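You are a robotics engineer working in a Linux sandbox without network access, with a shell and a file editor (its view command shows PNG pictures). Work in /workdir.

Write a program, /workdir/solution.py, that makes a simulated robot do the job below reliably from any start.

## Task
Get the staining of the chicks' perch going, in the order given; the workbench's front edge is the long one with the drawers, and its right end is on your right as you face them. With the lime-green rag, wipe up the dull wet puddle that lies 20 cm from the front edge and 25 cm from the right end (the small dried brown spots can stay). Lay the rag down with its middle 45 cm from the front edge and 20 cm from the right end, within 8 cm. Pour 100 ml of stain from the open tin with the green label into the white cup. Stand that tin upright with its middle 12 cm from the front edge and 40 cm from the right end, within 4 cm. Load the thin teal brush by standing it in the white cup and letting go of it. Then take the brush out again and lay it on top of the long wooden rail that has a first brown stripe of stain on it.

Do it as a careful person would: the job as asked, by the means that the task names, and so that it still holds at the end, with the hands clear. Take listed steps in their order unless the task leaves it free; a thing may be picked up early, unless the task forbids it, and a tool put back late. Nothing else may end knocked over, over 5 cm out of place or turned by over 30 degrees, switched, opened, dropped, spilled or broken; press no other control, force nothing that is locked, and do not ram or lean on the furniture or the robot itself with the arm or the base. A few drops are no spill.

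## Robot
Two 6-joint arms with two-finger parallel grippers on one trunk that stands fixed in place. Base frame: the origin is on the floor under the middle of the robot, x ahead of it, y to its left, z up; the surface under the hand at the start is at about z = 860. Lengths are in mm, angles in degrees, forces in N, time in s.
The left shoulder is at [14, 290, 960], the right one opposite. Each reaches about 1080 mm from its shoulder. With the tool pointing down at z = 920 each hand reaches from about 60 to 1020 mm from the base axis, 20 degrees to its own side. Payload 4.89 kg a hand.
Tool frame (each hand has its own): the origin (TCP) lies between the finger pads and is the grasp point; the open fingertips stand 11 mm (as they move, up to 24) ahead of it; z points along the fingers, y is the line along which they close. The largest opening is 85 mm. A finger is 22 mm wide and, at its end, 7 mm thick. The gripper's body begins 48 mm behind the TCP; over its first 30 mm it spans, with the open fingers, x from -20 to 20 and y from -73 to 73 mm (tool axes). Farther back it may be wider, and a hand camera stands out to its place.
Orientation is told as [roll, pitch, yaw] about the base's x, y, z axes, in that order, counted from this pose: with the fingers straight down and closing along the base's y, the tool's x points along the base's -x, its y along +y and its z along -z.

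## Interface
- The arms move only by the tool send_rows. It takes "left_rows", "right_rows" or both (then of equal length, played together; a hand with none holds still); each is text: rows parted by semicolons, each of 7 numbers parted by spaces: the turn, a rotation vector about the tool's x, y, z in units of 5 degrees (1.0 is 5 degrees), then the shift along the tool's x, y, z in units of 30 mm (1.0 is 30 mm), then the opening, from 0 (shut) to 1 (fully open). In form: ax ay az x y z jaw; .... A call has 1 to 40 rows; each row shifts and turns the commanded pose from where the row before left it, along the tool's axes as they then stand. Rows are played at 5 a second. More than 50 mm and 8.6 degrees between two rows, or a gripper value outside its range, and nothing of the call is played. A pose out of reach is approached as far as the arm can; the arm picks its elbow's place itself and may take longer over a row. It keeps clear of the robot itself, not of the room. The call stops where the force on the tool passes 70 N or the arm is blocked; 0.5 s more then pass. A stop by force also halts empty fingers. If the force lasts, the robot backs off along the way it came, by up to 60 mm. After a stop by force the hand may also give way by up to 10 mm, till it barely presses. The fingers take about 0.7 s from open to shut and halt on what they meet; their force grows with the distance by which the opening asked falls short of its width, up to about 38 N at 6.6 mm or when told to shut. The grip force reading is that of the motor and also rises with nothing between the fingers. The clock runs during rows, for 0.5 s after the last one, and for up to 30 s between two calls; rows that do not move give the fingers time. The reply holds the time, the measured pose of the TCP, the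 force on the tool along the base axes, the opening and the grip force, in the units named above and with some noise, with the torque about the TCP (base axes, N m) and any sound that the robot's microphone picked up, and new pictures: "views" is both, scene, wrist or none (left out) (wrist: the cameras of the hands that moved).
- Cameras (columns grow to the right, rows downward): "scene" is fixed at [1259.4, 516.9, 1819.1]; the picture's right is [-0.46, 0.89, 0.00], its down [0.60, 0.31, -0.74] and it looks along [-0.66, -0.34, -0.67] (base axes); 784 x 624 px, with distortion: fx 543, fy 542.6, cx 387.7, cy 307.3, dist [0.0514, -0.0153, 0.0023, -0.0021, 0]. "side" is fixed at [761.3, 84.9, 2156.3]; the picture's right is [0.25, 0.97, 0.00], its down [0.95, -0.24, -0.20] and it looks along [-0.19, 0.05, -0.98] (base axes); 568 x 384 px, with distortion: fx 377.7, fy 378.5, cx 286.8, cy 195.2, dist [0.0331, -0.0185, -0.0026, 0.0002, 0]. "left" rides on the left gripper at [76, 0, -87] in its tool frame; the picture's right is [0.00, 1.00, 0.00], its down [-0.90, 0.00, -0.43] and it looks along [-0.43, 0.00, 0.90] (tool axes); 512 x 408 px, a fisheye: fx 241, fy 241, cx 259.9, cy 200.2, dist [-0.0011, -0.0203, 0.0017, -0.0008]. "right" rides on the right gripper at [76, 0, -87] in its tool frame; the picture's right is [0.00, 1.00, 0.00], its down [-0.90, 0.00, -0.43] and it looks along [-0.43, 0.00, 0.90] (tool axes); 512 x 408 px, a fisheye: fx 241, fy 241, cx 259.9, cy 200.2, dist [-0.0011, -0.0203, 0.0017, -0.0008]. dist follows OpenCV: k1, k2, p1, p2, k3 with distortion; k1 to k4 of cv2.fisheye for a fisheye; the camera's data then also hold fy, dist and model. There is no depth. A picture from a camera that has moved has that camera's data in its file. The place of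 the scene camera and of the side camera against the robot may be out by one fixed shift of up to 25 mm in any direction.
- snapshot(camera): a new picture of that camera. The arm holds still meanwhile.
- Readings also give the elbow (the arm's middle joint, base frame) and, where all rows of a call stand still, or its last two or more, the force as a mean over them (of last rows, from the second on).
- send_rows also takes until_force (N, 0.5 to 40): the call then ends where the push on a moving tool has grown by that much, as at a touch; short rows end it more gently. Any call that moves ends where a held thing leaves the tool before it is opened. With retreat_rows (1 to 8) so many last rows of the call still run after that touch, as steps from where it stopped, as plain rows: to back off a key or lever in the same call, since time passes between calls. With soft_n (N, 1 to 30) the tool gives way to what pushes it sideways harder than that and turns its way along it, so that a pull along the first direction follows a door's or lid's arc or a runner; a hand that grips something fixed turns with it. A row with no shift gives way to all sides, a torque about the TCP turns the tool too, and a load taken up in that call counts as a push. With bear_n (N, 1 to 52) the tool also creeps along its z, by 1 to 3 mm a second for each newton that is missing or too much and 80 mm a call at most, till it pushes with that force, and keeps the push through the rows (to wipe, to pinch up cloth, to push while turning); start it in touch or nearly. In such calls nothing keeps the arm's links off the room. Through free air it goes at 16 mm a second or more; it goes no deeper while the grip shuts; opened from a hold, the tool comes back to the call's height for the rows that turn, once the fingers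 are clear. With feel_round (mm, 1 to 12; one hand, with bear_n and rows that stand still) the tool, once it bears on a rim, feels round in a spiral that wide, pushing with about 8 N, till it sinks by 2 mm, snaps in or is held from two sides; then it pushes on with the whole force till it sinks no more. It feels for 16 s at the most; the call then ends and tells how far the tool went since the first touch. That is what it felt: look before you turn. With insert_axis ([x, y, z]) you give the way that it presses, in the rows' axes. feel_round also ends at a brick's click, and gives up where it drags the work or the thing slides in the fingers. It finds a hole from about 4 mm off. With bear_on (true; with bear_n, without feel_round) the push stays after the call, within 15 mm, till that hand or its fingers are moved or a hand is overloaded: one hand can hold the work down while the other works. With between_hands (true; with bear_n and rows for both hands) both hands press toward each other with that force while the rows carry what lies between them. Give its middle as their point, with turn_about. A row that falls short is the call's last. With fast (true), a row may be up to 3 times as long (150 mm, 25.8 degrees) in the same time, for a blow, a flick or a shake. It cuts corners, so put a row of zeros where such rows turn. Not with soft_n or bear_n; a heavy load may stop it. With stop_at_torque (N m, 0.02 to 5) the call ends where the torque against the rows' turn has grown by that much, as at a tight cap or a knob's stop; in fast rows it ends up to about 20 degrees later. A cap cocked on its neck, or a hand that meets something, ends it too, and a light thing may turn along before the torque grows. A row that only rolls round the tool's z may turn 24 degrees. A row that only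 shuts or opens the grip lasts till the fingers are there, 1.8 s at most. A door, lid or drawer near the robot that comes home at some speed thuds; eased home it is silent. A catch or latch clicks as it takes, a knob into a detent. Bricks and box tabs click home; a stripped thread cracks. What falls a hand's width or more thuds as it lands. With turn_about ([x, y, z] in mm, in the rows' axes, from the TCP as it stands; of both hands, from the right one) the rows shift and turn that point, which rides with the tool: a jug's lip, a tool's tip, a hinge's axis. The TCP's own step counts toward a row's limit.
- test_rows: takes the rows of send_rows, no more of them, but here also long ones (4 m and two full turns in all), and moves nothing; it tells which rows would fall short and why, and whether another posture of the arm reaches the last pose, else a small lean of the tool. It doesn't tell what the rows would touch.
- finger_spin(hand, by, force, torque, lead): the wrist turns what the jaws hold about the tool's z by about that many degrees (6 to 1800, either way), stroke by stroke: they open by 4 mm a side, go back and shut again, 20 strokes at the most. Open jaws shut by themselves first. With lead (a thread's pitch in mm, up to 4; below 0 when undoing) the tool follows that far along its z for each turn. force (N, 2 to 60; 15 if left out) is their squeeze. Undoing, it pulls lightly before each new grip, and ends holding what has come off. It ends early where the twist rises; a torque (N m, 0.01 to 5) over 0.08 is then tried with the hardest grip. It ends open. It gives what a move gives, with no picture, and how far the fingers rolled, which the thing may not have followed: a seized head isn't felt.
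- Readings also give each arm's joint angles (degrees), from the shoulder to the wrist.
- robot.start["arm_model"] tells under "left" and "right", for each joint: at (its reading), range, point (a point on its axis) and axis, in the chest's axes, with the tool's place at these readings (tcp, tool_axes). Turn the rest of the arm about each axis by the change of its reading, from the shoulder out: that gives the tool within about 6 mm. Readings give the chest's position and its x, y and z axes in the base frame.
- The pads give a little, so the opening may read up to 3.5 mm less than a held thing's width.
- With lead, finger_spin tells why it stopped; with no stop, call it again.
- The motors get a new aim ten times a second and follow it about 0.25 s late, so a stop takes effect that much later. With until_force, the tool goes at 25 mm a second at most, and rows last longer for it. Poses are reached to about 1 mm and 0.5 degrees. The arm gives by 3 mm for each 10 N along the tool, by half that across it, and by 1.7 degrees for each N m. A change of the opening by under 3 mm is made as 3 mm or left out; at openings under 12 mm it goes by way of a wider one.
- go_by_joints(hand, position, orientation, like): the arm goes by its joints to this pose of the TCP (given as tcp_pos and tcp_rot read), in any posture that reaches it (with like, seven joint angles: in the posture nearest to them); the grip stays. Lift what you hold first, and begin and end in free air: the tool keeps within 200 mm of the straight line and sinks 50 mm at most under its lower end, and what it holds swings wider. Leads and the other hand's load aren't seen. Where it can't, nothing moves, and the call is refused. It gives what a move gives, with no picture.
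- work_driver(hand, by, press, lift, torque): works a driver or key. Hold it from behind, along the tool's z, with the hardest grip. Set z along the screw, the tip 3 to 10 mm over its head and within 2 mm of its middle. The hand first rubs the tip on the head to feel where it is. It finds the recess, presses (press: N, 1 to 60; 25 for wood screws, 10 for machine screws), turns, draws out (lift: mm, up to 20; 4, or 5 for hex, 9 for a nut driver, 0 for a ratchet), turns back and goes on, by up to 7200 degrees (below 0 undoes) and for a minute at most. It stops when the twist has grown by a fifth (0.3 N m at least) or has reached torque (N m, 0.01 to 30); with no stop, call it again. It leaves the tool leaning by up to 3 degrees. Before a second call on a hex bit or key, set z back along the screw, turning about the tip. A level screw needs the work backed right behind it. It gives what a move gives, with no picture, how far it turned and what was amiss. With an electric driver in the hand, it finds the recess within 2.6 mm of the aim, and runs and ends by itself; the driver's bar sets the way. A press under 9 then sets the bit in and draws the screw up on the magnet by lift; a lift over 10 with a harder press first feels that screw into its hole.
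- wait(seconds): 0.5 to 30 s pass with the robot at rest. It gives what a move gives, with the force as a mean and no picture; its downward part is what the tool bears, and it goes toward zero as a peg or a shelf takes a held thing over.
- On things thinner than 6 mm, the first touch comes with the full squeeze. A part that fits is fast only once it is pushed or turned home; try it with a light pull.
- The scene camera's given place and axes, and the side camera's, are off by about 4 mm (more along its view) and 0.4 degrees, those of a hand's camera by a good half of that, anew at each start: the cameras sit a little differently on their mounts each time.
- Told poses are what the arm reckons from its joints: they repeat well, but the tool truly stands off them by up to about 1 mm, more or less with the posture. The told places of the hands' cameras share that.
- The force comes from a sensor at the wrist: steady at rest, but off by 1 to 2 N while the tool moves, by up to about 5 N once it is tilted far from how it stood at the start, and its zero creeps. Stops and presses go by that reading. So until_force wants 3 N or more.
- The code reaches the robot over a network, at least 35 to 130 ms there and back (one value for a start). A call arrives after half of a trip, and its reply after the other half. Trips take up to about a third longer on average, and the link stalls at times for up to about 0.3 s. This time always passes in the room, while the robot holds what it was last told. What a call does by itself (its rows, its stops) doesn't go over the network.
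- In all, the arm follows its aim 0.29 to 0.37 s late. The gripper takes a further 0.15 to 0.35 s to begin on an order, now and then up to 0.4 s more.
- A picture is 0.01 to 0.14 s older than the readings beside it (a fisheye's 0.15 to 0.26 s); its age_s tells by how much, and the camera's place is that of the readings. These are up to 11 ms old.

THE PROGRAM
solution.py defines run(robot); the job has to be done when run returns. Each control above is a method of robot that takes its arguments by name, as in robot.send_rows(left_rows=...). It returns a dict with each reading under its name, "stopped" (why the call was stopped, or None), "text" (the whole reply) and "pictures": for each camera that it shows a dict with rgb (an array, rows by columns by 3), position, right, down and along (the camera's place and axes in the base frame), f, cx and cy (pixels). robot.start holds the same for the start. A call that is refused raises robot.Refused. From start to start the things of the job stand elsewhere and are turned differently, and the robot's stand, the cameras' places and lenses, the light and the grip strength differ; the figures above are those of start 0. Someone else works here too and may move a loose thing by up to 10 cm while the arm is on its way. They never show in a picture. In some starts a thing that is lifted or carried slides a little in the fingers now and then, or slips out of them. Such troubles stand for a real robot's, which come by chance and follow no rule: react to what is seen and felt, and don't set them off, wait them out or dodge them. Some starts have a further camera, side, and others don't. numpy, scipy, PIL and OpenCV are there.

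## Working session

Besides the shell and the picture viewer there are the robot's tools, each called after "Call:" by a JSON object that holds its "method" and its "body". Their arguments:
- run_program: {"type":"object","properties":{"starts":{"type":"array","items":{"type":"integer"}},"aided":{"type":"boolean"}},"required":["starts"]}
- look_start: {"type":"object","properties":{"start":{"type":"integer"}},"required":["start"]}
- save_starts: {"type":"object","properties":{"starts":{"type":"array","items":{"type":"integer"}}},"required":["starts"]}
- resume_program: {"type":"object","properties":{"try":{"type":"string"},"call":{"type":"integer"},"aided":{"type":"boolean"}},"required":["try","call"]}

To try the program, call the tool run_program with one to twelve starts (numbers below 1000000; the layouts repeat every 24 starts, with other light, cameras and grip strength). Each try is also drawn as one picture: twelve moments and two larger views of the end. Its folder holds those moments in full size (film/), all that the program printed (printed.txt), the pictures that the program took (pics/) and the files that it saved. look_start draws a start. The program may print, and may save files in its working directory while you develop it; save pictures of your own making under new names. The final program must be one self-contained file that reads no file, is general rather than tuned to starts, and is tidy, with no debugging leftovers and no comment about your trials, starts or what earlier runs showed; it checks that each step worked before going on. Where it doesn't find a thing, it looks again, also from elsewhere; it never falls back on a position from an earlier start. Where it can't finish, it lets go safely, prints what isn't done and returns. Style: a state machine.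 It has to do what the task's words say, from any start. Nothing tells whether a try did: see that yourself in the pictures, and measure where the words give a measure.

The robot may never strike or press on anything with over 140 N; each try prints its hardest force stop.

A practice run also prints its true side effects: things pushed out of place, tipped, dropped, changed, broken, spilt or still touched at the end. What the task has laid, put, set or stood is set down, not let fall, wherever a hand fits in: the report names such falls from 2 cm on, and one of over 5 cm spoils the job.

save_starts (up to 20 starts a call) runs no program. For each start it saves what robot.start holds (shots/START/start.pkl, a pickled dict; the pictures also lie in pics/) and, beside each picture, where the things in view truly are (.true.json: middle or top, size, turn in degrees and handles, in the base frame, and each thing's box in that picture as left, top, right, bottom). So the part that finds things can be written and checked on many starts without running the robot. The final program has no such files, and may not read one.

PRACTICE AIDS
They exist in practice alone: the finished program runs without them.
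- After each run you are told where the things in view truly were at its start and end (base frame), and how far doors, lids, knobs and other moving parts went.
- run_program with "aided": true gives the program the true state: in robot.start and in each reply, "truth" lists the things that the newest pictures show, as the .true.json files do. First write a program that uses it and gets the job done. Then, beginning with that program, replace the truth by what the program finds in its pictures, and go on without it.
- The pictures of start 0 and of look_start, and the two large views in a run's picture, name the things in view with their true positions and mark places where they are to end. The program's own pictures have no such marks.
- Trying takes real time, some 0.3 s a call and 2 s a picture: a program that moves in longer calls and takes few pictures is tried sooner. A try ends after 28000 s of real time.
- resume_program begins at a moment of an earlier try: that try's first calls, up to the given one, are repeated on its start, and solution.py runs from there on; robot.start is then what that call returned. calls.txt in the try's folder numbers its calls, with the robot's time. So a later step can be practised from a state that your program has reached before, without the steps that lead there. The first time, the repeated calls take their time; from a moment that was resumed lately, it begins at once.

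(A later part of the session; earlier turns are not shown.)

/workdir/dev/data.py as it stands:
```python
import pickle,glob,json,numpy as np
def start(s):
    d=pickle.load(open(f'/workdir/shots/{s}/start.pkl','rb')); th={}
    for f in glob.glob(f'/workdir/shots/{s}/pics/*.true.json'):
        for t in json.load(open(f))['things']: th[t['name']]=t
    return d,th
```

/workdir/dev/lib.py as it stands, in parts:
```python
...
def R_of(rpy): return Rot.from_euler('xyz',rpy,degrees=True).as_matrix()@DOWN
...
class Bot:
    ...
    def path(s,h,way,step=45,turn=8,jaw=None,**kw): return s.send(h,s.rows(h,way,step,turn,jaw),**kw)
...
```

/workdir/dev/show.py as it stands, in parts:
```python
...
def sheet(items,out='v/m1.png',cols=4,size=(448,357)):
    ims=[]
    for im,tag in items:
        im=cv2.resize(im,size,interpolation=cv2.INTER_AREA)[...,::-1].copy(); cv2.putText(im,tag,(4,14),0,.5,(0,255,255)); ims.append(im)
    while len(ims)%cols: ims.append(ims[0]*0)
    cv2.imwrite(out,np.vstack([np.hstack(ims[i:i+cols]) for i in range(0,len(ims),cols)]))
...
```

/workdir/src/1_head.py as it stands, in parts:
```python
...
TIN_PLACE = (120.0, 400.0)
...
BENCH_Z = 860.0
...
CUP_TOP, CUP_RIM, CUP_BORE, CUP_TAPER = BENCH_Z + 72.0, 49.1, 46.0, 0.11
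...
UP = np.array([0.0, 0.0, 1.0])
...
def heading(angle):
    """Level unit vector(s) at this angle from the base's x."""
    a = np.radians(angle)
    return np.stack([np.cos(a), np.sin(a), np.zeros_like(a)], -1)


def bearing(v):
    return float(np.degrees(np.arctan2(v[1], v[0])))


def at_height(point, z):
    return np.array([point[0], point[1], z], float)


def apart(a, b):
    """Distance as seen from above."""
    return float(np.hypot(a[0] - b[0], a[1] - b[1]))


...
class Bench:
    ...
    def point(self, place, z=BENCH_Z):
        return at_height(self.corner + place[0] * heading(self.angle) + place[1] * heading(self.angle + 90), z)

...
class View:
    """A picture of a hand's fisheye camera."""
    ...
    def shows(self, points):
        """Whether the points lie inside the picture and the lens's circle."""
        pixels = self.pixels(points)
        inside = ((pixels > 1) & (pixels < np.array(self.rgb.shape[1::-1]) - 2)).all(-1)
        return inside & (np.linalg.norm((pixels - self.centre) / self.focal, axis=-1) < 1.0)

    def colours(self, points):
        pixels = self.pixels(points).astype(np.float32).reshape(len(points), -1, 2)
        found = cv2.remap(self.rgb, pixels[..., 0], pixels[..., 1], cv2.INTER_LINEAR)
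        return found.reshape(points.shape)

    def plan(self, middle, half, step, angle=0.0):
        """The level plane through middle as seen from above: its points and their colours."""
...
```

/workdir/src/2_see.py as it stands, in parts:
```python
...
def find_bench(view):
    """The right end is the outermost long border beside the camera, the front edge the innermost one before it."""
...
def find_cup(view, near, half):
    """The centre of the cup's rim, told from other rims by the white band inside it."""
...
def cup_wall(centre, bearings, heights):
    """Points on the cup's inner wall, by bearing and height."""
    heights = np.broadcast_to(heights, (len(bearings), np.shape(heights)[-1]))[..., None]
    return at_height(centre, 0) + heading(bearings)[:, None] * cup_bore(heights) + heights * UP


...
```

View /workdir/v/m1.png

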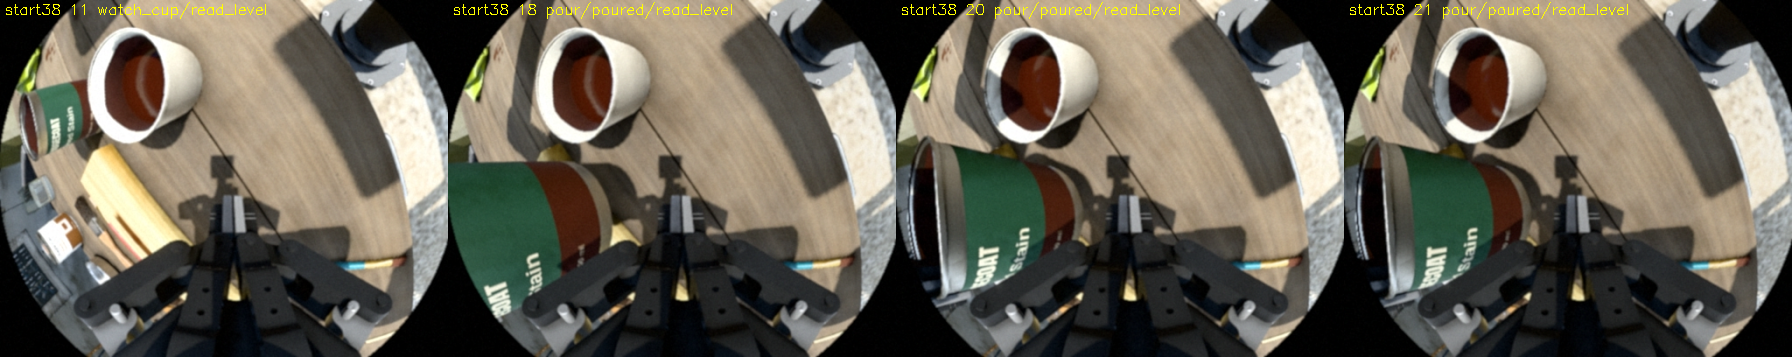

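```bash
cd /workdir && python dev/show.py 012_start38; cat dev/wrap.py; cat dev/pour.py
```

```text
012_start38 [(0, 'survey', 'right'), (1, 'survey', 'right'), (2, 'survey', 'right'), (3, 'survey/sees_wet', 'right'), (4, 'take_rag/search', 'right'), (5, 'take_rag/close_in', 'right'), (6, 'take_rag', 'right'), (7, 'check_rag/sees_wet', 'right'), (8, 'check_rag', 'right'), (9, 'watch_cup/seek_cup/search', 'left'), (10, 'watch_cup/close_in', 'left'), (11, 'watch_cup/read_level', 'left'), (12, 'take_tin/seek_tin/search', 'right'), (13, 'take_tin/close_in', 'right'), (14, 'take_tin', 'right'), (15, 'take_tin/tin_label/look_at_load', 'right'), (16, 'take_tin/check_tin_hold/tin_label/look_at_load', 'right'), (17, 'pour/check_tin_hold/tin_label/look_at_load', 'right'), (18, 'pour/poured/read_level', 'left'), (19, 'pour/check_tin_hold/tin_label/look_at_load', 'right'), (20, 'pour/poured/read_level', 'left'), (21, 'pour/poured/read_level', 'left'), (22, 'pour/poured/read_level', 'left'), (23, 'watch_cup/seek_cup/search', 'left'), (24, 'watch_cup/close_in', 'left'), (25, 'pour/check_tin_hold/tin_label/look_at_load', 'right'), (26, 'pour/poured/read_level', 'left'), (27, 'pour/check_tin_hold/tin_label/look_at_load', 'right'), (28, 'pour/poured/read_level', 'left'), (29, 'pour/poured/read_level', 'left'), (30, 'pour/poured/read_level', 'left'), (31, 'watch_cup/seek_cup/search', 'left'), (32, 'watch_cup/close_in', 'left'), (33, 'pour/check_tin_hold/tin_label/look_at_load', 'right'), (34, 'pour/poured/read_level', 'left'), (35, 'pour/check_tin_hold/tin_label/look_at_load', 'right'), (36, 'pour/poured/read_level', 'left'), (37, 'pour/poured/read_level', 'left'), (38, 'pour/poured/read_level', 'left'), (39, 'watch_cup/seek_cup/search', 'left'), (40, 'watch_cup/close_in', 'left'), (41,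 'pour/check_tin_hold/tin_label/look_at_load', 'right'), (42, 'pour/poured/read_level', 'left'), (43, 'pour/check_tin_hold/tin_label/look_at_load', 'right'), (44, 'pour/poured/read_level', 'left'), (45, 'pour/poured/read_level', 'left'), (46, 'pour/poured/read_level', 'left'), (47, 'watch_cup/seek_cup/search', 'left'), (48, 'watch_cup/close_in', 'left'), (49, 'pour/check_tin_hold/tin_label/look_at_load', 'right'), (50, 'pour/poured/read_level', 'left'), (51, 'pour/check_tin_hold/tin_label/look_at_load', 'right'), (52, 'pour/poured/read_level', 'left'), (53, 'pour/poured/read_level', 'left'), (54, 'pour/poured/read_level', 'left'), (55, 'watch_cup/seek_cup/search', 'left'), (56, 'watch_cup/close_in', 'left'), (57, 'pour/check_tin_hold/tin_label/look_at_load', 'right'), (58, 'pour/poured/read_level', 'left'), (59, 'pour/check_tin_hold/tin_label/look_at_load', 'right'), (60, 'pour/poured/read_level', 'left'), (61, 'pour/poured/read_level', 'left'), (62, 'pour/poured/read_level', 'left')]


# ================================================================ development wrapper
import pickle as _pickle, sys as _sys, traceback as _tb
class _Rec:
    def __init__(s,robot):
        s._r=robot; s.start=robot.start; s.Refused=robot.Refused; s.log=[]; s.n=0; s.rd={}; s.calls=[]; s.truth={}; s.tag=None
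        s._keep(robot.start)
    def _keep(s,r):
        s.rd.update({k:v for k,v in r.items() if k.startswith(('left_','right_')) or k=='t'})
        T=r.get('truth') or []
        if isinstance(T,dict): T=T.get('things',[])
        for t in T: s.truth[t['name']]=t
        return {t['name']:t for t in T}
    def __getattr__(s,name):
        f=getattr(s._r,name)
        def call(**k):
            r=f(**k); s.n+=1; T=s._keep(r)
            fr=_sys._getframe(1); names=[]
            while fr and len(names)<8:
                n=fr.f_code.co_name
                if n in('run','_run','work'): break
                names.append(n); fr=fr.f_back
            tag=s.tag or '/'.join(n for n in names[::-1] if n not in('look','play','<lambda>','call'))
            s.calls.append(dict(n=s.n,name=name,tag=tag,opts={a:b for a,b in k.items() if not a.endswith('rows')},side=[a[:-5] for a in k if a.endswith('rows')],stopped=r.get('stopped'),text=r.get('text'),rd=dict(s.rd)))
            for c,p in (r.get('pictures') or {}).items():
                s.log.append(dict(n=s.n,tag=tag,cam=c,pic=dict(p),truth=T,rd=dict(s.rd)))
            return r
        return call
_run=run
def run(robot):
    rec=_Rec(robot)
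    try: _run(rec)
    except Exception as e:
        open('tb.txt','w').write(_tb.format_exc()); print('CRASH',repr(e)[:150],_tb.extract_tb(e.__traceback__)[-1].lineno)
    finally:
        _pickle.dump(rec.log,open('log.pkl','wb')); _pickle.dump(rec.calls,open('calls.pkl','wb'))
import sys,time,pickle,glob,copy; sys.path.insert(0,'dev')
from data import *; from show import *; from lib import R_of
exec(''.join(open(f'src/{n}.py').read() for n in('1_head','2_see','3_arm','4_job')))
np.set_printoptions(precision=1,suppress=True,linewidth=200)
for r in sorted(sum((glob.glob(f'runs/{a}*') for a in sys.argv[1:]),[])):
    L=pickle.load(open(r+'/log.pkl','rb')); o=[]; cup=None; first=None
    for i,l in enumerate(L):
        d=l['rd']; h=l['cam']; v=View(l['pic'])
        if h!='left': continue
        if l['tag']=='watch_cup/close_in':
            cup=find_cup(v,at_height(v.position-132*heading(143),932),110)
        elif 'read_level' in l['tag']:
            lv=find_level(v,cup)
            if lv is None: o.append('None'); continue
            if first is None: first=lv; o.append('first %.1f'%(lv-860)); continue
            R=R_of(d['right_tcp_rot']); tl=np.degrees(np.arccos(min(1,-R[2,2])))
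            t=l['truth'].get('open stain tin',{}).get('tilt')
            o.append('%.1f(%s):%.0f'%(tl,t,np.pi*cup_bore((lv+first)/2)**2*(lv-first)/1000))
    print(r[5:],*o)
```

```bash
cd /workdir && cat > dev/lv.py <<'E'
import sys,time,pickle,glob,copy,os; sys.path.insert(0,'dev')
from data import *; from show import *; from lib import R_of
exec(''.join(open(f'src/{n}.py').read() for n in('1_head','2_see','3_arm','4_job')))
np.set_printoptions(precision=2,suppress=True,linewidth=200)
def collect():
    out=[]
    for r in sorted(glob.glob('runs/0*')):
        if not os.path.exists(r+'/log.pkl') or r<'runs/008': continue
        L=pickle.load(open(r+'/log.pkl','rb')); cup=None
        for i,l in enumerate(L):
            if l['cam']!='left': continue
            v=View(l['pic'])
            if l['tag']=='watch_cup/close_in':
                c=find_cup(v,at_height(v.position-132*heading(143),932),110)
                cup=c if c is not None else cup
            elif 'read_level' in l['tag'] and cup is not None:
                R=R_of(l['rd']['right_tcp_rot']); tl=np.degrees(np.arccos(min(1,-R[2,2])))
                out.append(dict(run=r[5:],i=i,pic=l['pic'],cup=cup,tilt=tl,t=l['rd']['t']))
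    pickle.dump(out,open('v/levels.pkl','wb')); return out
if __name__=='__main__':
    D=collect(); print(len(D))
E
python dev/lv.py
cat > dev/lv2.py <<'E'
from lv import *
D=pickle.load(open('v/levels.pkl','rb'))
def curves(view,cup):
    far = bearing(cup - view.position) + np.arange(-56, 57, 4.0)
    heights = np.arange(CUP_TOP - 28, CUP_TOP - 6, 0.25)
    wall = view.colours(cup_wall(cup, far, heights))[..., 2]
    band_foot = heights[gaussian_filter1d(np.log(wall + 20), 4, order=1, mode="nearest").argmax(1)][:, None]
    white = wall[:, -8:].mean(1, keepdims=True)
    levels = np.arange(BENCH_Z + 15, CUP_TOP - 12, 0.1)
    score = 0.0
    for edge, weight in ((band_foot, -1.0), (np.full_like(band_foot, CUP_TOP), 0.6)):
        mirrored = cup_wall(cup, far, edge) + 2 * (levels - edge)[..., None] * UP
        slope = gaussian_filter1d(view.colours(mirrored)[..., 2], 8, order=1, mode="nearest") * 20 / (white + 20)
        score = score + np.mean(np.clip(weight * slope, -0.2, 0.2) * (levels < band_foot - 2), axis=0)
    return levels,score
if __name__=='__main__':
  last=None
  for d in D:
    lv,s=curves(View(d['pic']),d['cup']); k=s.argmax(); second=s[np.abs(lv-lv[k])>3].max()
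    if d['run']!=last: print(); print(d['run'],end=' '); last=d['run']; n=0
    n+=1
    if n<13: print('%.0f:%.1f(%d/%d)'%(d['tilt'],lv[k]-860,s[k]*1000,second*1000),end=' ')
E
cd /workdir && PYTHONPATH=dev python dev/lv2.py | cut -c1-210
```

```text
497Traceback (most recent call last):
  File "/workdir/dev/lv2.py", line 1, in <module>
    from lv import *
  File "/workdir/dev/lv.py", line 2, in <module>
    from data import *; from show import *; from lib import R_of
                        ^^^^^^^^^^^^^^^^^^
  File "/workdir/dev/show.py", line 1, in <module>
    import pickle,sys,cv2,numpy as np
ModuleNotFoundError: No module named 'cv2'
```

```bash
cd /workdir && python dev/lv2.py | cut -c1-200
```

```text
008_start0 0:33.9(214/13) 20:34.0(219/14) 28:33.9(218/6) 36:34.0(224/13) 42:33.9(225/7) 47:34.0(226/16) 52:35.0(245/2) 55:41.6(231/26) 59:49.3(229/8) 59:50.9(229/39) 59:51.6(252/9) 20:51.3(259/15) 
008_start13 0:30.7(173/51) 20:30.7(175/50) 28:30.6(174/53) 36:30.8(179/47) 42:30.7(177/49) 47:30.7(173/54) 51:32.6(177/52) 55:38.5(214/59) 59:45.8(184/58) 59:47.1(196/23) 60:47.4(188/24) 60:48.9(190/1
008_start22 0:29.9(142/54) 20:29.8(148/54) 29:29.7(150/58) 36:29.7(151/59) 42:29.9(152/54) 47:29.8(155/56) 52:32.3(181/58) 55:37.0(199/74) 59:43.3(209/61) 60:46.1(183/44) 60:46.5(192/41) 61:47.3(198/2
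008_start3 0:33.4(191/19) 20:33.4(195/21) 28:33.4(195/23) 36:33.3(199/16) 42:33.3(198/15) 47:33.4(198/20) 51:35.1(170/28) 55:41.5(200/31) 58:48.5(207/45) 59:50.1(187/57) 59:50.3(213/37) 20:50.3(227/44
008_start7 0:33.1(137/8) 20:33.0(142/12) 28:33.0(111/15) 36:33.0(107/5) 42:33.0(142/10) 47:32.9(143/16) 51:34.9(141/31) 55:41.4(169/22) 58:48.1(150/29) 59:49.2(156/28) 59:49.6(148/23) 60:50.6(141/19) 
008_start8 0:33.3(214/11) 20:33.4(220/9) 28:33.3(221/9) 36:33.3(220/12) 42:33.4(220/11) 47:33.4(222/8) 51:35.0(224/23) 55:41.4(245/26) 59:47.8(233/19) 59:49.7(235/18) 59:50.0(238/18) 59:50.2(235/19) 
009_start25 0:30.4(170/47) 20:30.4(168/58) 29:30.5(174/55) 36:30.6(174/51) 42:30.4(171/56) 47:30.4(173/57) 51:32.4(173/33) 55:38.6(209/49) 59:45.2(157/79) 59:47.7(214/28) 60:48.7(203/42) 20:48.6(201/2
009_start26 0:31.6(203/36) 20:31.6(208/37) 28:31.6(196/39) 36:31.5(185/38) 42:31.6(215/38) 47:31.7(212/32) 51:32.8(211/50) 55:39.3(220/31) 58:45.9(223/24) 60:48.6(234/19) 60:49.0(233/13) 20:48.9(252/2
009_start28 0:30.0(136/58) 20:30.0(143/59) 28:30.0(143/60) 36:29.9(142/61) 42:29.9(141/61) 47:29.9(142/61) 51:31.6(142/52) 55:37.3(165/63) 59:45.0(157/40) 59:46.2(182/27) 60:47.1(164/30) 60:46.9(152/4
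009_start29 0:33.5(206/10) 20:33.4(217/12) 29:33.4(217/12) 36:33.4(219/11) 42:33.4(219/11) 47:33.4(219/13) 52:34.7(208/19) 55:42.0(229/33) 58:47.6(249/35) 60:50.3(236/36) 60:50.5(249/16) 60:51.2(249/1
009_start3 0:33.4(187/16) 20:33.3(190/17) 28:33.3(191/18) 36:33.3(193/17) 42:33.3(193/17) 47:33.3(195/15) 52:34.6(188/24) 55:41.1(202/31) 58:47.8(221/34) 60:50.5(218/31) 20:50.6(233/45) 
009_start30 0:31.7(183/24) 20:31.5(186/35) 28:31.5(189/34) 36:31.5(185/34) 42:31.5(184/34) 47:31.5(184/33) 51:32.0(187/31) 55:39.0(206/45) 59:45.7(207/31) 59:46.8(194/17) 60:49.7(187/18) 20:50.0(205/1
009_start33 0:33.2(190/6) 20:33.2(199/8) 28:33.2(196/11) 36:33.1(195/15) 42:33.2(199/9) 47:33.2(200/8) 52:35.7(168/36) 55:41.2(205/19) 59:48.0(182/15) 59:48.5(204/16) 60:50.9(215/26) 20:51.0(213/21) 
009_start34 0:30.1(137/53) 20:30.2(140/54) 28:30.2(144/56) 36:30.2(142/56) 42:30.2(140/55) 47:30.2(141/56) 52:30.9(138/38) 55:36.3(150/32) 58:42.8(123/53) 60:46.7(131/38) 61:47.0(146/41) 61:48.1(154/3
009_start35 0:31.2(188/40) 20:31.2(191/43) 29:31.2(190/42) 36:31.2(191/43) 42:31.2(189/42) 47:31.2(192/43) 52:33.5(190/28) 55:39.1(220/29) 59:45.7(222/42) 59:48.5(221/39) 20:48.1(238/17) 
009_start36 0:32.9(192/17) 20:32.9(196/20) 29:33.0(199/23) 36:33.0(198/22) 42:32.9(197/19) 47:33.0(199/24) 52:34.9(202/19) 55:40.7(220/22) 59:47.7(209/44) 59:49.8(212/28) 59:50.8(207/33) 20:50.8(221/3
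009_start39 0:29.5(221/79) 20:29.9(219/68) 29:29.7(222/77) 35:29.5(219/81) 42:29.5(222/82) 47:29.5(222/83) 52:31.0(224/66) 55:37.8(253/78) 58:44.0(236/104) 60:47.2(255/27) 20:47.4(252/19) 
009_start8 0:33.6(217/12) 20:33.5(220/9) 28:33.6(224/8) 36:33.5(226/9) 42:33.6(223/9) 47:33.6(228/6) 51:34.2(225/18) 55:41.9(229/28) 58:47.5(233/12) 59:49.4(222/27) 60:51.4(238/13) 20:51.6(252/21) 
010_start51 0:31.4(222/31) 20:31.5(227/24) 28:31.5(227/29) 36:31.5(227/28) 42:31.5(229/29) 47:31.5(226/27) 52:32.9(213/42) 55:39.4(247/26) 59:46.2(227/21) 59:47.8(237/30) 59:48.9(224/29) 20:48.9(256/2
010_start55 0:30.0(186/69) 20:30.3(185/58) 29:30.3(142/45) 36:30.2(137/47) 42:30.3(159/50) 47:30.2(183/60) 52:32.1(195/43) 55:38.3(214/64) 58:44.8(182/50) 60:47.5(177/34) 60:47.5(191/17) 20:47.6(211/1
010_start61 0:31.1(189/38) 20:31.1(193/41) 29:31.1(194/42) 36:31.0(192/46) 42:31.0(195/43) 47:31.1(197/40) 51:32.5(198/53) 55:39.4(226/47) 58:45.3(216/34) 59:48.4(228/33) 20:48.3(216/23) 
010_start62 0:31.0(193/42) 20:30.9(205/52) 29:30.8(162/42) 36:30.9(159/43) 42:30.9(178/44) 47:31.0(202/45) 51:32.4(219/35) 55:39.5(234/52) 58:44.2(193/73) 60:48.1(198/36) 60:47.7(227/26) 61:49.7(241/2
010_start64 0:30.0(151/57) 20:30.0(152/57) 28:30.0(156/60) 36:30.1(152/57) 42:30.0(156/57) 47:30.1(150/61) 51:31.7(152/45) 55:38.4(189/52) 58:44.8(183/63) 59:47.2(181/25) 60:47.3(164/47) 60:47.4(167/4
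010_start65 0:31.3(158/27) 20:31.2(162/32) 29:31.1(163/38) 36:31.1(162/37) 42:31.2(161/33) 47:31.1(156/39) 52:32.6(174/28) 55:38.7(199/26) 59:45.4(191/37) 60:47.0(200/28) 60:48.0(192/15) 60:49.7(169/2
010_start66 0:33.4(217/11) 20:33.4(224/7) 29:33.4(228/9) 36:33.4(234/10) 42:33.4(230/10) 47:33.4(235/11) 51:34.5(231/16) 55:41.6(236/28) 59:47.6(249/23) 59:49.7(256/22) 59:50.3(249/24) 60:50.6(245/22)
010_start67 0:30.1(181/63) 20:30.5(183/61) 28:30.5(189/61) 36:30.5(184/62) 42:30.5(183/61) 47:30.5(184/62) 52:32.1(177/63) 55:38.1(205/58) 58:44.0(186/54) 60:47.8(183/20) 20:47.9(220/11) 
010_start68 0:31.9(226/30) 20:31.8(244/38) 29:31.8(238/33) 36:31.6(231/47) 42:31.8(239/33) 47:31.8(237/34) 52:32.9(228/18) 55:39.2(226/64) 59:47.6(227/61) 59:48.4(250/53) 59:49.1(207/36) 20:49.1(265/3
010_start69 0:33.5(221/13) 20:33.5(221/14) 28:33.4(186/25) 36:33.3(185/17) 42:33.4(200/16) 47:33.5(224/11) 52:34.7(216/25) 55:40.9(228/31) 59:47.6(213/15) 60:50.2(224/17) 60:50.4(235/17) 20:50.6(264/2
012_start19 0:31.4(207/31) 20:31.4(211/32) 28:31.4(214/33) 36:31.4(213/32) 42:31.4(214/30) 47:31.4(213/32) 52:33.1(165/48) 55:39.7(243/46) 58:45.6(188/66) 59:48.2(221/15) 60:49.4(219/42) 20:49.4(247/2
012_start27 0:33.7(192/14) 20:33.7(196/14) 29:33.6(198/14) 36:33.6(201/13) 42:33.7(201/13) 47:33.6(199/14) 52:36.0(186/17) 55:40.8(194/28) 59:48.1(210/18) 59:50.0(186/13) 60:51.4(198/15) 20:51.5(217/1
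012_start31 0:31.5(137/27) 20:31.4(144/28) 29:31.3(108/21) 36:31.4(111/18) 42:31.3(139/31) 47:31.3(141/33) 52:33.5(161/31) 55:40.2(175/40) 59:46.3(176/32) 59:47.7(172/33) 59:48.9(162/23) 20:48.9(187/2
012_start32 0:31.8(141/27) 20:31.8(146/28) 28:31.8(147/26) 36:31.7(148/28) 42:31.6(144/33) 47:31.7(151/30) 52:33.8(162/28) 55:40.2(170/32) 59:46.6(175/13) 59:47.9(152/20) 60:48.8(160/16) 60:49.4(160/1
012_start37 0:33.8(262/27) 20:34.0(268/29) 29:34.1(270/30) 36:34.0(269/29) 42:34.0(269/27) 47:34.0(270/22) 51:35.9(260/21) 55:42.9(267/42) 58:49.0(275/21) 58:49.6(293/27) 59:51.2(272/41) 20:51.1(289/5
012_start38 0:30.0(120/44) 20:29.9(118/46) 29:29.6(49/20) 29:29.6(49/18) 29:29.5(50/18) 20:29.7(115/43) 29:29.2(46/19) 29:29.2(52/17) 29:29.4(55/14) 20:29.8(129/44) 28:29.5(64/18) 28:29.7(61/16) 
012_start43 0:33.7(222/8) 20:33.7(225/6) 28:33.7(226/6) 36:33.7(224/6) 42:33.7(227/7) 47:33.7(225/6) 51:34.6(235/13) 55:41.3(222/21) 58:48.1(247/15) 60:50.7(238/25) 59:50.9(254/15) 20:50.8(262/30) 
012_start46 0:33.8(185/9) 20:33.9(187/11) 28:33.7(188/8) 36:33.9(195/9) 42:33.9(194/7) 47:33.9(195/9) 51:34.9(190/7) 55:40.9(210/17) 59:47.1(201/16) 60:50.3(185/28) 60:50.4(191/24) 60:50.5(188/21) 
012_start47 0:30.6(198/61) 20:30.5(202/67) 28:30.5(199/69) 36:30.5(201/68) 42:30.5(202/69) 47:30.5(203/68) 51:30.9(158/72) 55:37.8(220/85) 59:44.4(197/50) 60:47.1(227/44) 60:47.4(218/28) 60:47.8(219/2
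012_start67 0:30.0(179/63) 20:30.0(184/66) 28:30.1(187/64) 36:30.0(184/66) 42:30.1(184/66) 47:30.1(186/64) 52:32.4(185/40) 55:38.3(189/45) 59:44.7(186/50) 59:46.8(196/25) 60:46.8(192/37) 60:47.5(193/3
012_start71 0:33.7(271/35) 20:33.7(266/35) 29:33.7(262/23) 36:33.6(260/17) 42:33.6(269/33) 47:33.7(275/43) 51:34.9(226/36) 55:41.0(256/26) 58:48.1(224/43) 60:50.2(262/7) 60:50.4(262/9) 60:51.1(240/5) 
```

```bash
cd /workdir && python dev/bench.py 009 010 012 | sed 's/ || /\n/g'; python dev/show.py 012_start27:0,1,2 012_start38:0,1,2 012_start46:0,1
```

```text
009_start25 [0. 2.] 0.0 [-1.  3.] 0.0
009_start26 [ 0. -3.] 0.5 [-2. -4.] 0.5
009_start28 [-0.  0.] -0.5 [ 5. -5.] 0.0
009_start29 [0. 1.] 0.5 [-2. -1.] 0.0
009_start3 [-1. -0.] 0.0 [-27.  10.] -5.0 [-17.   5.] -1.0
009_start30 [ 4. -4.] 0.5 [  6. -10.] 1.5
009_start33 [-4. -0.] 0.0 [-1. -5.] 0.5
009_start34 [-5. -3.] 0.0 [-2. -6.] 0.0
009_start35 [-3.  1.] -0.5 [-2. -2.] 0.5
009_start36 [-1.  5.] -0.5 [1. 2.] -0.5
009_start39 [1. 0.] 0.5 [-2.  8.] -1.5
009_start8 [-5.  2.] -1.0 [ -3. -13.] -0.5
010_start0 [-2.  2.] -0.5 [ 2. -3.] 0.5
010_start51 [ 4. -5.] 0.0 [-23.   7.] -5.0 [-14.   2.] -1.0
010_start55 [-1. -3.] -0.5 [-5. -5.] 0.0
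010_start61 [ 2. -4.] 1.0 [-30.  10.] -5.0 [-16.   7.] -1.0
010_start62 [-3. -0.] 0.0 [-44.   1.] -0.5 [1. 3.] -0.5
010_start64 [-3. -3.] 0.0 [-3. -4.] 0.0
010_start65 [ 2. -6.] 1.0 [-29.  12.] -5.5 [-20.   4.] -1.0
010_start66 [ 0. -5.] 0.0 [-1. -9.] 0.5
010_start67 [ 3. -7.] 1.0 [-28.   8.] -5.0 [-17.   4.] -1.0
010_start68 [ 3. -2.] 0.0 [ 3. -2.] 0.0
010_start69 [-6.  3.] -0.5 [-6. -1.] 0.5
010_start71 [-1.  2.] -1.0 [-1. -3.] 0.0
012_start0 [-2.  2.] -0.5 [ 2. -5.] 0.5
012_start19 [-0. -7.] 1.0 [-28.   7.] -4.5 [-21.   8.] -1.5
012_start27 [-22. -12.] 2.0 [-27.   8.] -5.0 [-19.   8.] -1.5
012_start31 [-2.  3.] 0.0 [-3. -0.] 0.5
012_start32 [ 1. -6.] 1.5 [-12. -12.] -3.0
012_start37 [ 2. -5.] 0.0 [-24.   4.] -4.5 [-13.  -1.] -0.5
012_start38 [-5. -2.] 0.0 [-45.  -1.] 0.0 [-2.  1.] -0.5
012_start43 [-1. -2.] -0.5 [-28.   9.] -5.5 [-2.  1.] -1.0
012_start46 [-2.  1.] -0.5 [ 1. -2.] 0.0
012_start47 [ 1. -1.] -0.5 [-1. -2.] 0.0
012_start67 [ 3. -7.] 1.0 [-22.   3.] -4.0 [-15.  12.] -2.0
012_start71 [ 3. -3.] 0.5 [-1. -2.] 0.0
```

View /workdir/v/m1.png

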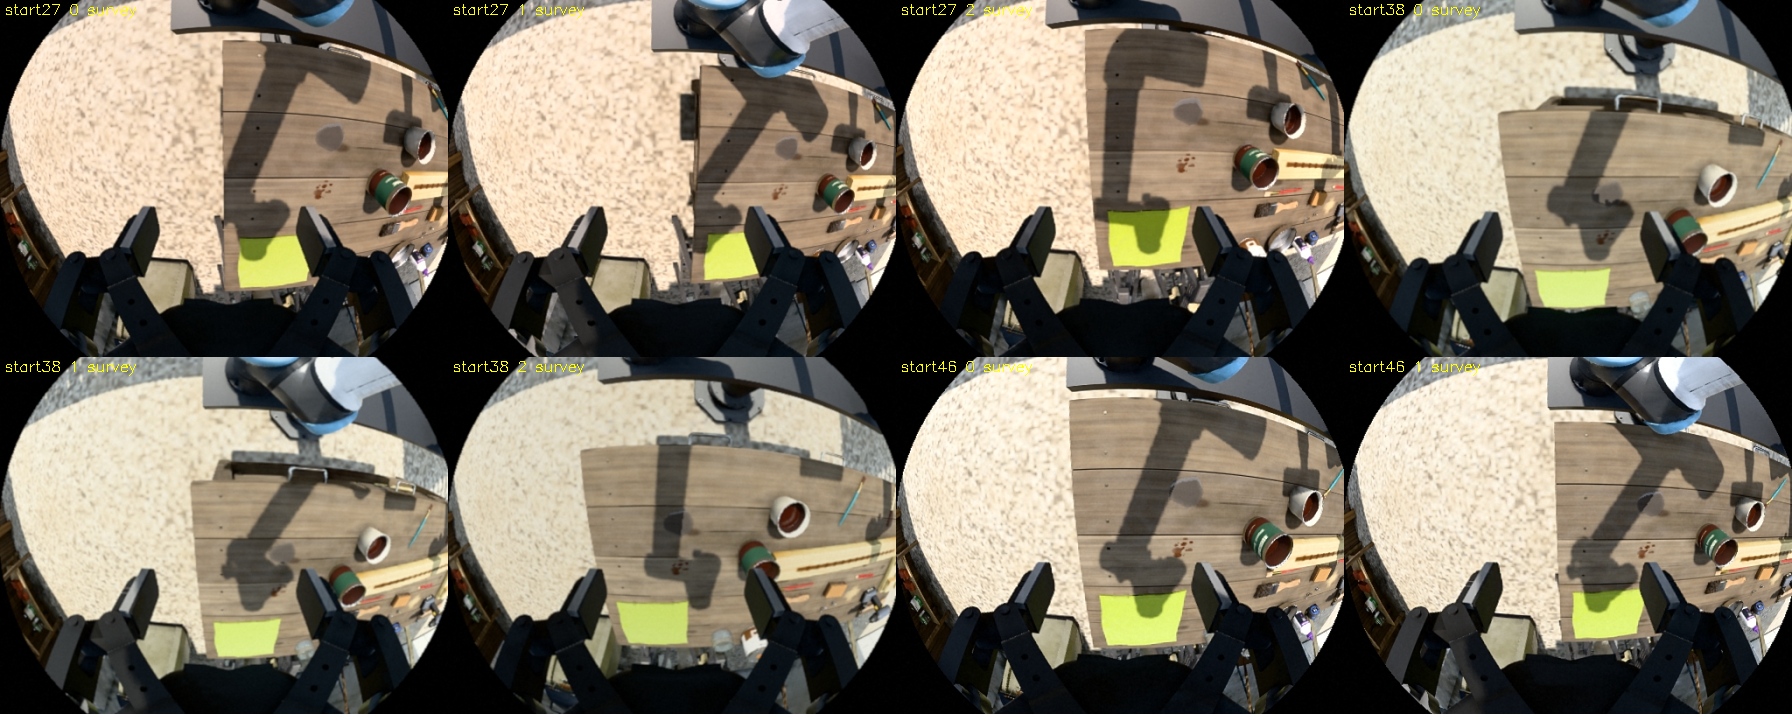

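```bash
cd /workdir && cat > dev/bench2.py <<'E'
import sys,time,pickle,glob,copy,os; sys.path.insert(0,'dev')
from data import *; from show import *; from lib import R_of
exec(''.join(open(f'src/{n}.py').read() for n in('1_head','2_see','3_arm','4_job')))
np.set_printoptions(precision=0,suppress=True,linewidth=200)
def collect():
    D=[]
    for r in sorted(glob.glob('runs/0*')):
        if r<'runs/008' or not os.path.exists(r+'/log.pkl'): continue
        L=pickle.load(open(r+'/log.pkl','rb'))
        d0,th=start(int(r.split('start')[1])%24); w=th['workbench']['top']; c=np.array([w[0]-385,w[1]-800,860.])
        for i,l in enumerate(L):
            if l['tag']=='survey' or l['tag'] in('survey/sees_wet',) or (l['tag']=='take_rag/search'):
                D.append(dict(run=r[5:],i=i,tag=l['tag'],pic=l['pic'],c=c))
    pickle.dump(D,open('v/bench.pkl','wb')); return D
if __name__=='__main__':
    D=collect(); print(len(D))
    print(sorted({tuple(d['c'][:2].round()) for d in D}))
    items=[]
    for d in D:
        if d['run'] in('012_start27','012_start38','010_start65') and d['tag']!='survey/sees_wet':
            v=View(d['pic']); pts,rgb=v.plan(d['c']+[150,200,0],(260,300),1.5)
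            items.append((rgb.astype(np.uint8),f"{d['run'][4:]} {d['i']} {(v.position-d['c'])}"))
    sheet(items[:12],size=(460,400))
E
python dev/bench2.py
```

```text
175
[(np.float64(210.0), np.float64(-580.0)), (np.float64(210.0), np.float64(-530.0)), (np.float64(210.0), np.float64(-480.0)), (np.float64(210.0), np.float64(-430.0)), (np.float64(260.0), np.float64(-580.0)), (np.float64(260.0), np.float64(-530.0)), (np.float64(260.0), np.float64(-480.0)), (np.float64(310.0), np.float64(-630.0)), (np.float64(310.0), np.float64(-530.0)), (np.float64(360.0), np.float64(-580.0)), (np.float64(360.0), np.float64(-480.0)), (np.float64(360.0), np.float64(-430.0))]
```

View /workdir/v/m1.png

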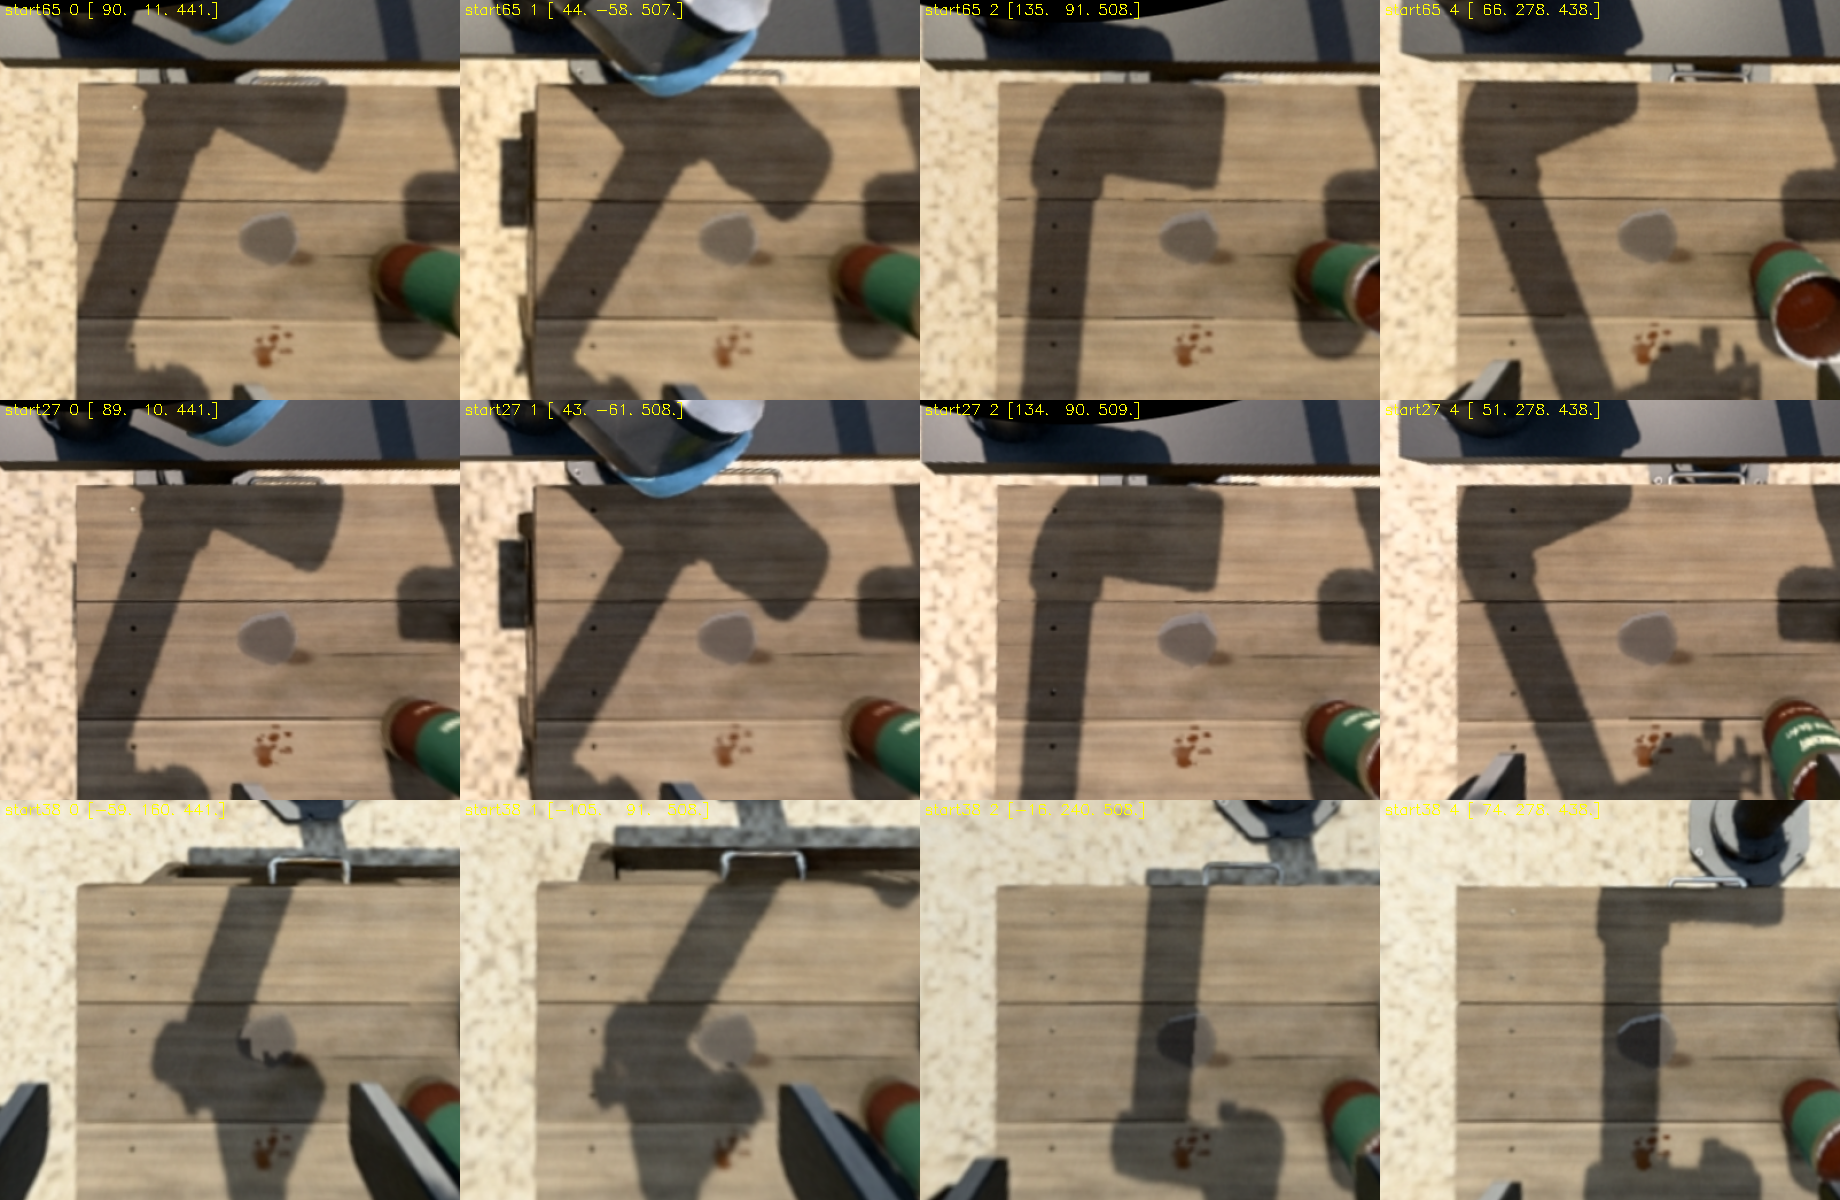

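```bash
cd /workdir && cat > dev/bench3.py <<'E'
from bench2 import *
D=pickle.load(open('v/bench.pkl','rb'))
MED,PCT=11,30
def line_strength(view, middle, half, angle):
    points, rgb = view.plan(middle, half, 2.0, angle)
    shade = np.log(cv2.medianBlur(rgb.astype(np.uint8), MED) + 15.0)
    change = gaussian_filter1d(shade, 2.0, axis=0, order=1) * 5.0
    contrast = np.abs(change.mean(-1)) + 2 * np.abs(change[..., 0] - change[..., 2])
    seen = cv2.erode(view.shows(points).astype(np.uint8), np.ones((17, 1), np.uint8))
    return points[:, points.shape[1] // 2], np.percentile(contrast * seen, PCT, axis=1)
import bench2
for MED,PCT in eval(sys.argv[1]):
    bench2.line_strength=line_strength
    res={}
    for d in D:
        if d['tag']=='survey/sees_wet': continue
        k=(d['tag'],d['i'] if d['tag']=='survey' else 0)
        b=find_bench(View(d['pic']))
        e=999 if b is None else apart(b.point(TIN_PLACE),d['c']+[120,400,0])
        res.setdefault(k,[]).append((e,d['run']))
    print(MED,PCT)
    for k,v in res.items():
        e=np.array([x for x,_ in v]); print('  ',k,len(e),'med %.1f'%np.median(e),'>10:',[(int(x),r[4:]) for x,r in v if x>10][:9])
E
time python dev/bench3.py "[(11,30),(7,30),(5,30),(7,45)]"
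```

```text
11 30
   ('survey', 0) 42 med 4.0 >10: [(36, 'start27'), (10, 'start32')]
   ('survey', 1) 42 med 6.6 >10: [(14, 'start13'), (15, 'start8'), (14, 'start8'), (12, 'start51'), (40, 'start62'), (20, 'start32'), (44, 'start38'), (10, 'start43')]
   ('take_rag/search', 0) 41 med 5.2 >10: []
   ('survey', 2) 14 med 8.3 >10: [(10, 'start3'), (12, 'start65'), (11, 'start19'), (10, 'start37')]
7 30
   ('survey', 0) 42 med 3.4 >10: []
   ('survey', 1) 42 med 5.8 >10: [(12, 'start13'), (16, 'start8'), (10, 'start28'), (14, 'start8'), (11, 'start51'), (48, 'start62'), (15, 'start69'), (25, 'start27'), (10, 'start31')]
   ('take_rag/search', 0) 41 med 3.7 >10: [(303, 'start71')]
   ('survey', 2) 14 med 9.9 >10: [(11, 'start3'), (11, 'start3'), (11, 'start65'), (12, 'start19'), (12, 'start43'), (10, 'start67')]
5 30
   ('survey', 0) 42 med 4.0 >10: [(310, 'start0'), (306, 'start39'), (310, 'start0'), (308, 'start61'), (310, 'start0'), (11, 'start43'), (311, 'start46')]
   ('survey', 1) 42 med 5.0 >10: [(10, 'start13'), (15, 'start8'), (14, 'start8'), (11, 'start51'), (48, 'start62'), (26, 'start65'), (12, 'start69'), (25, 'start27'), (10, 'start31')]
   ('take_rag/search', 0) 41 med 3.7 >10: [(302, 'start71')]
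   ('survey', 2) 14 med 9.4 >10: [(11, 'start3'), (13, 'start61'), (11, 'start65'), (14, 'start67'), (13, 'start19'), (11, 'start43')]
7 45
   ('survey', 0) 42 med 3.5 >10: [(20, 'start32')]
   ('survey', 1) 42 med 5.9 >10: [(63, 'start13'), (66, 'start3'), (11, 'start7'), (15, 'start8'), (70, 'start3'), (12, 'start8'), (67, 'start51'), (50, 'start61'), (48, 'start65')]
   ('take_rag/search', 0) 41 med 3.5 >10: [(301, 'start25'), (303, 'start71')]
   ('survey', 2) 14 med 12.6 >10: [(11, 'start3'), (11, 'start3'), (13, 'start61'), (12, 'start65'), (14, 'start67'), (14, 'start19'), (14, 'start27'), (13, 'start37'), (12, 'start43')]
real	5m57.160s
user	5m7.624s
sys	0m49.393s
```

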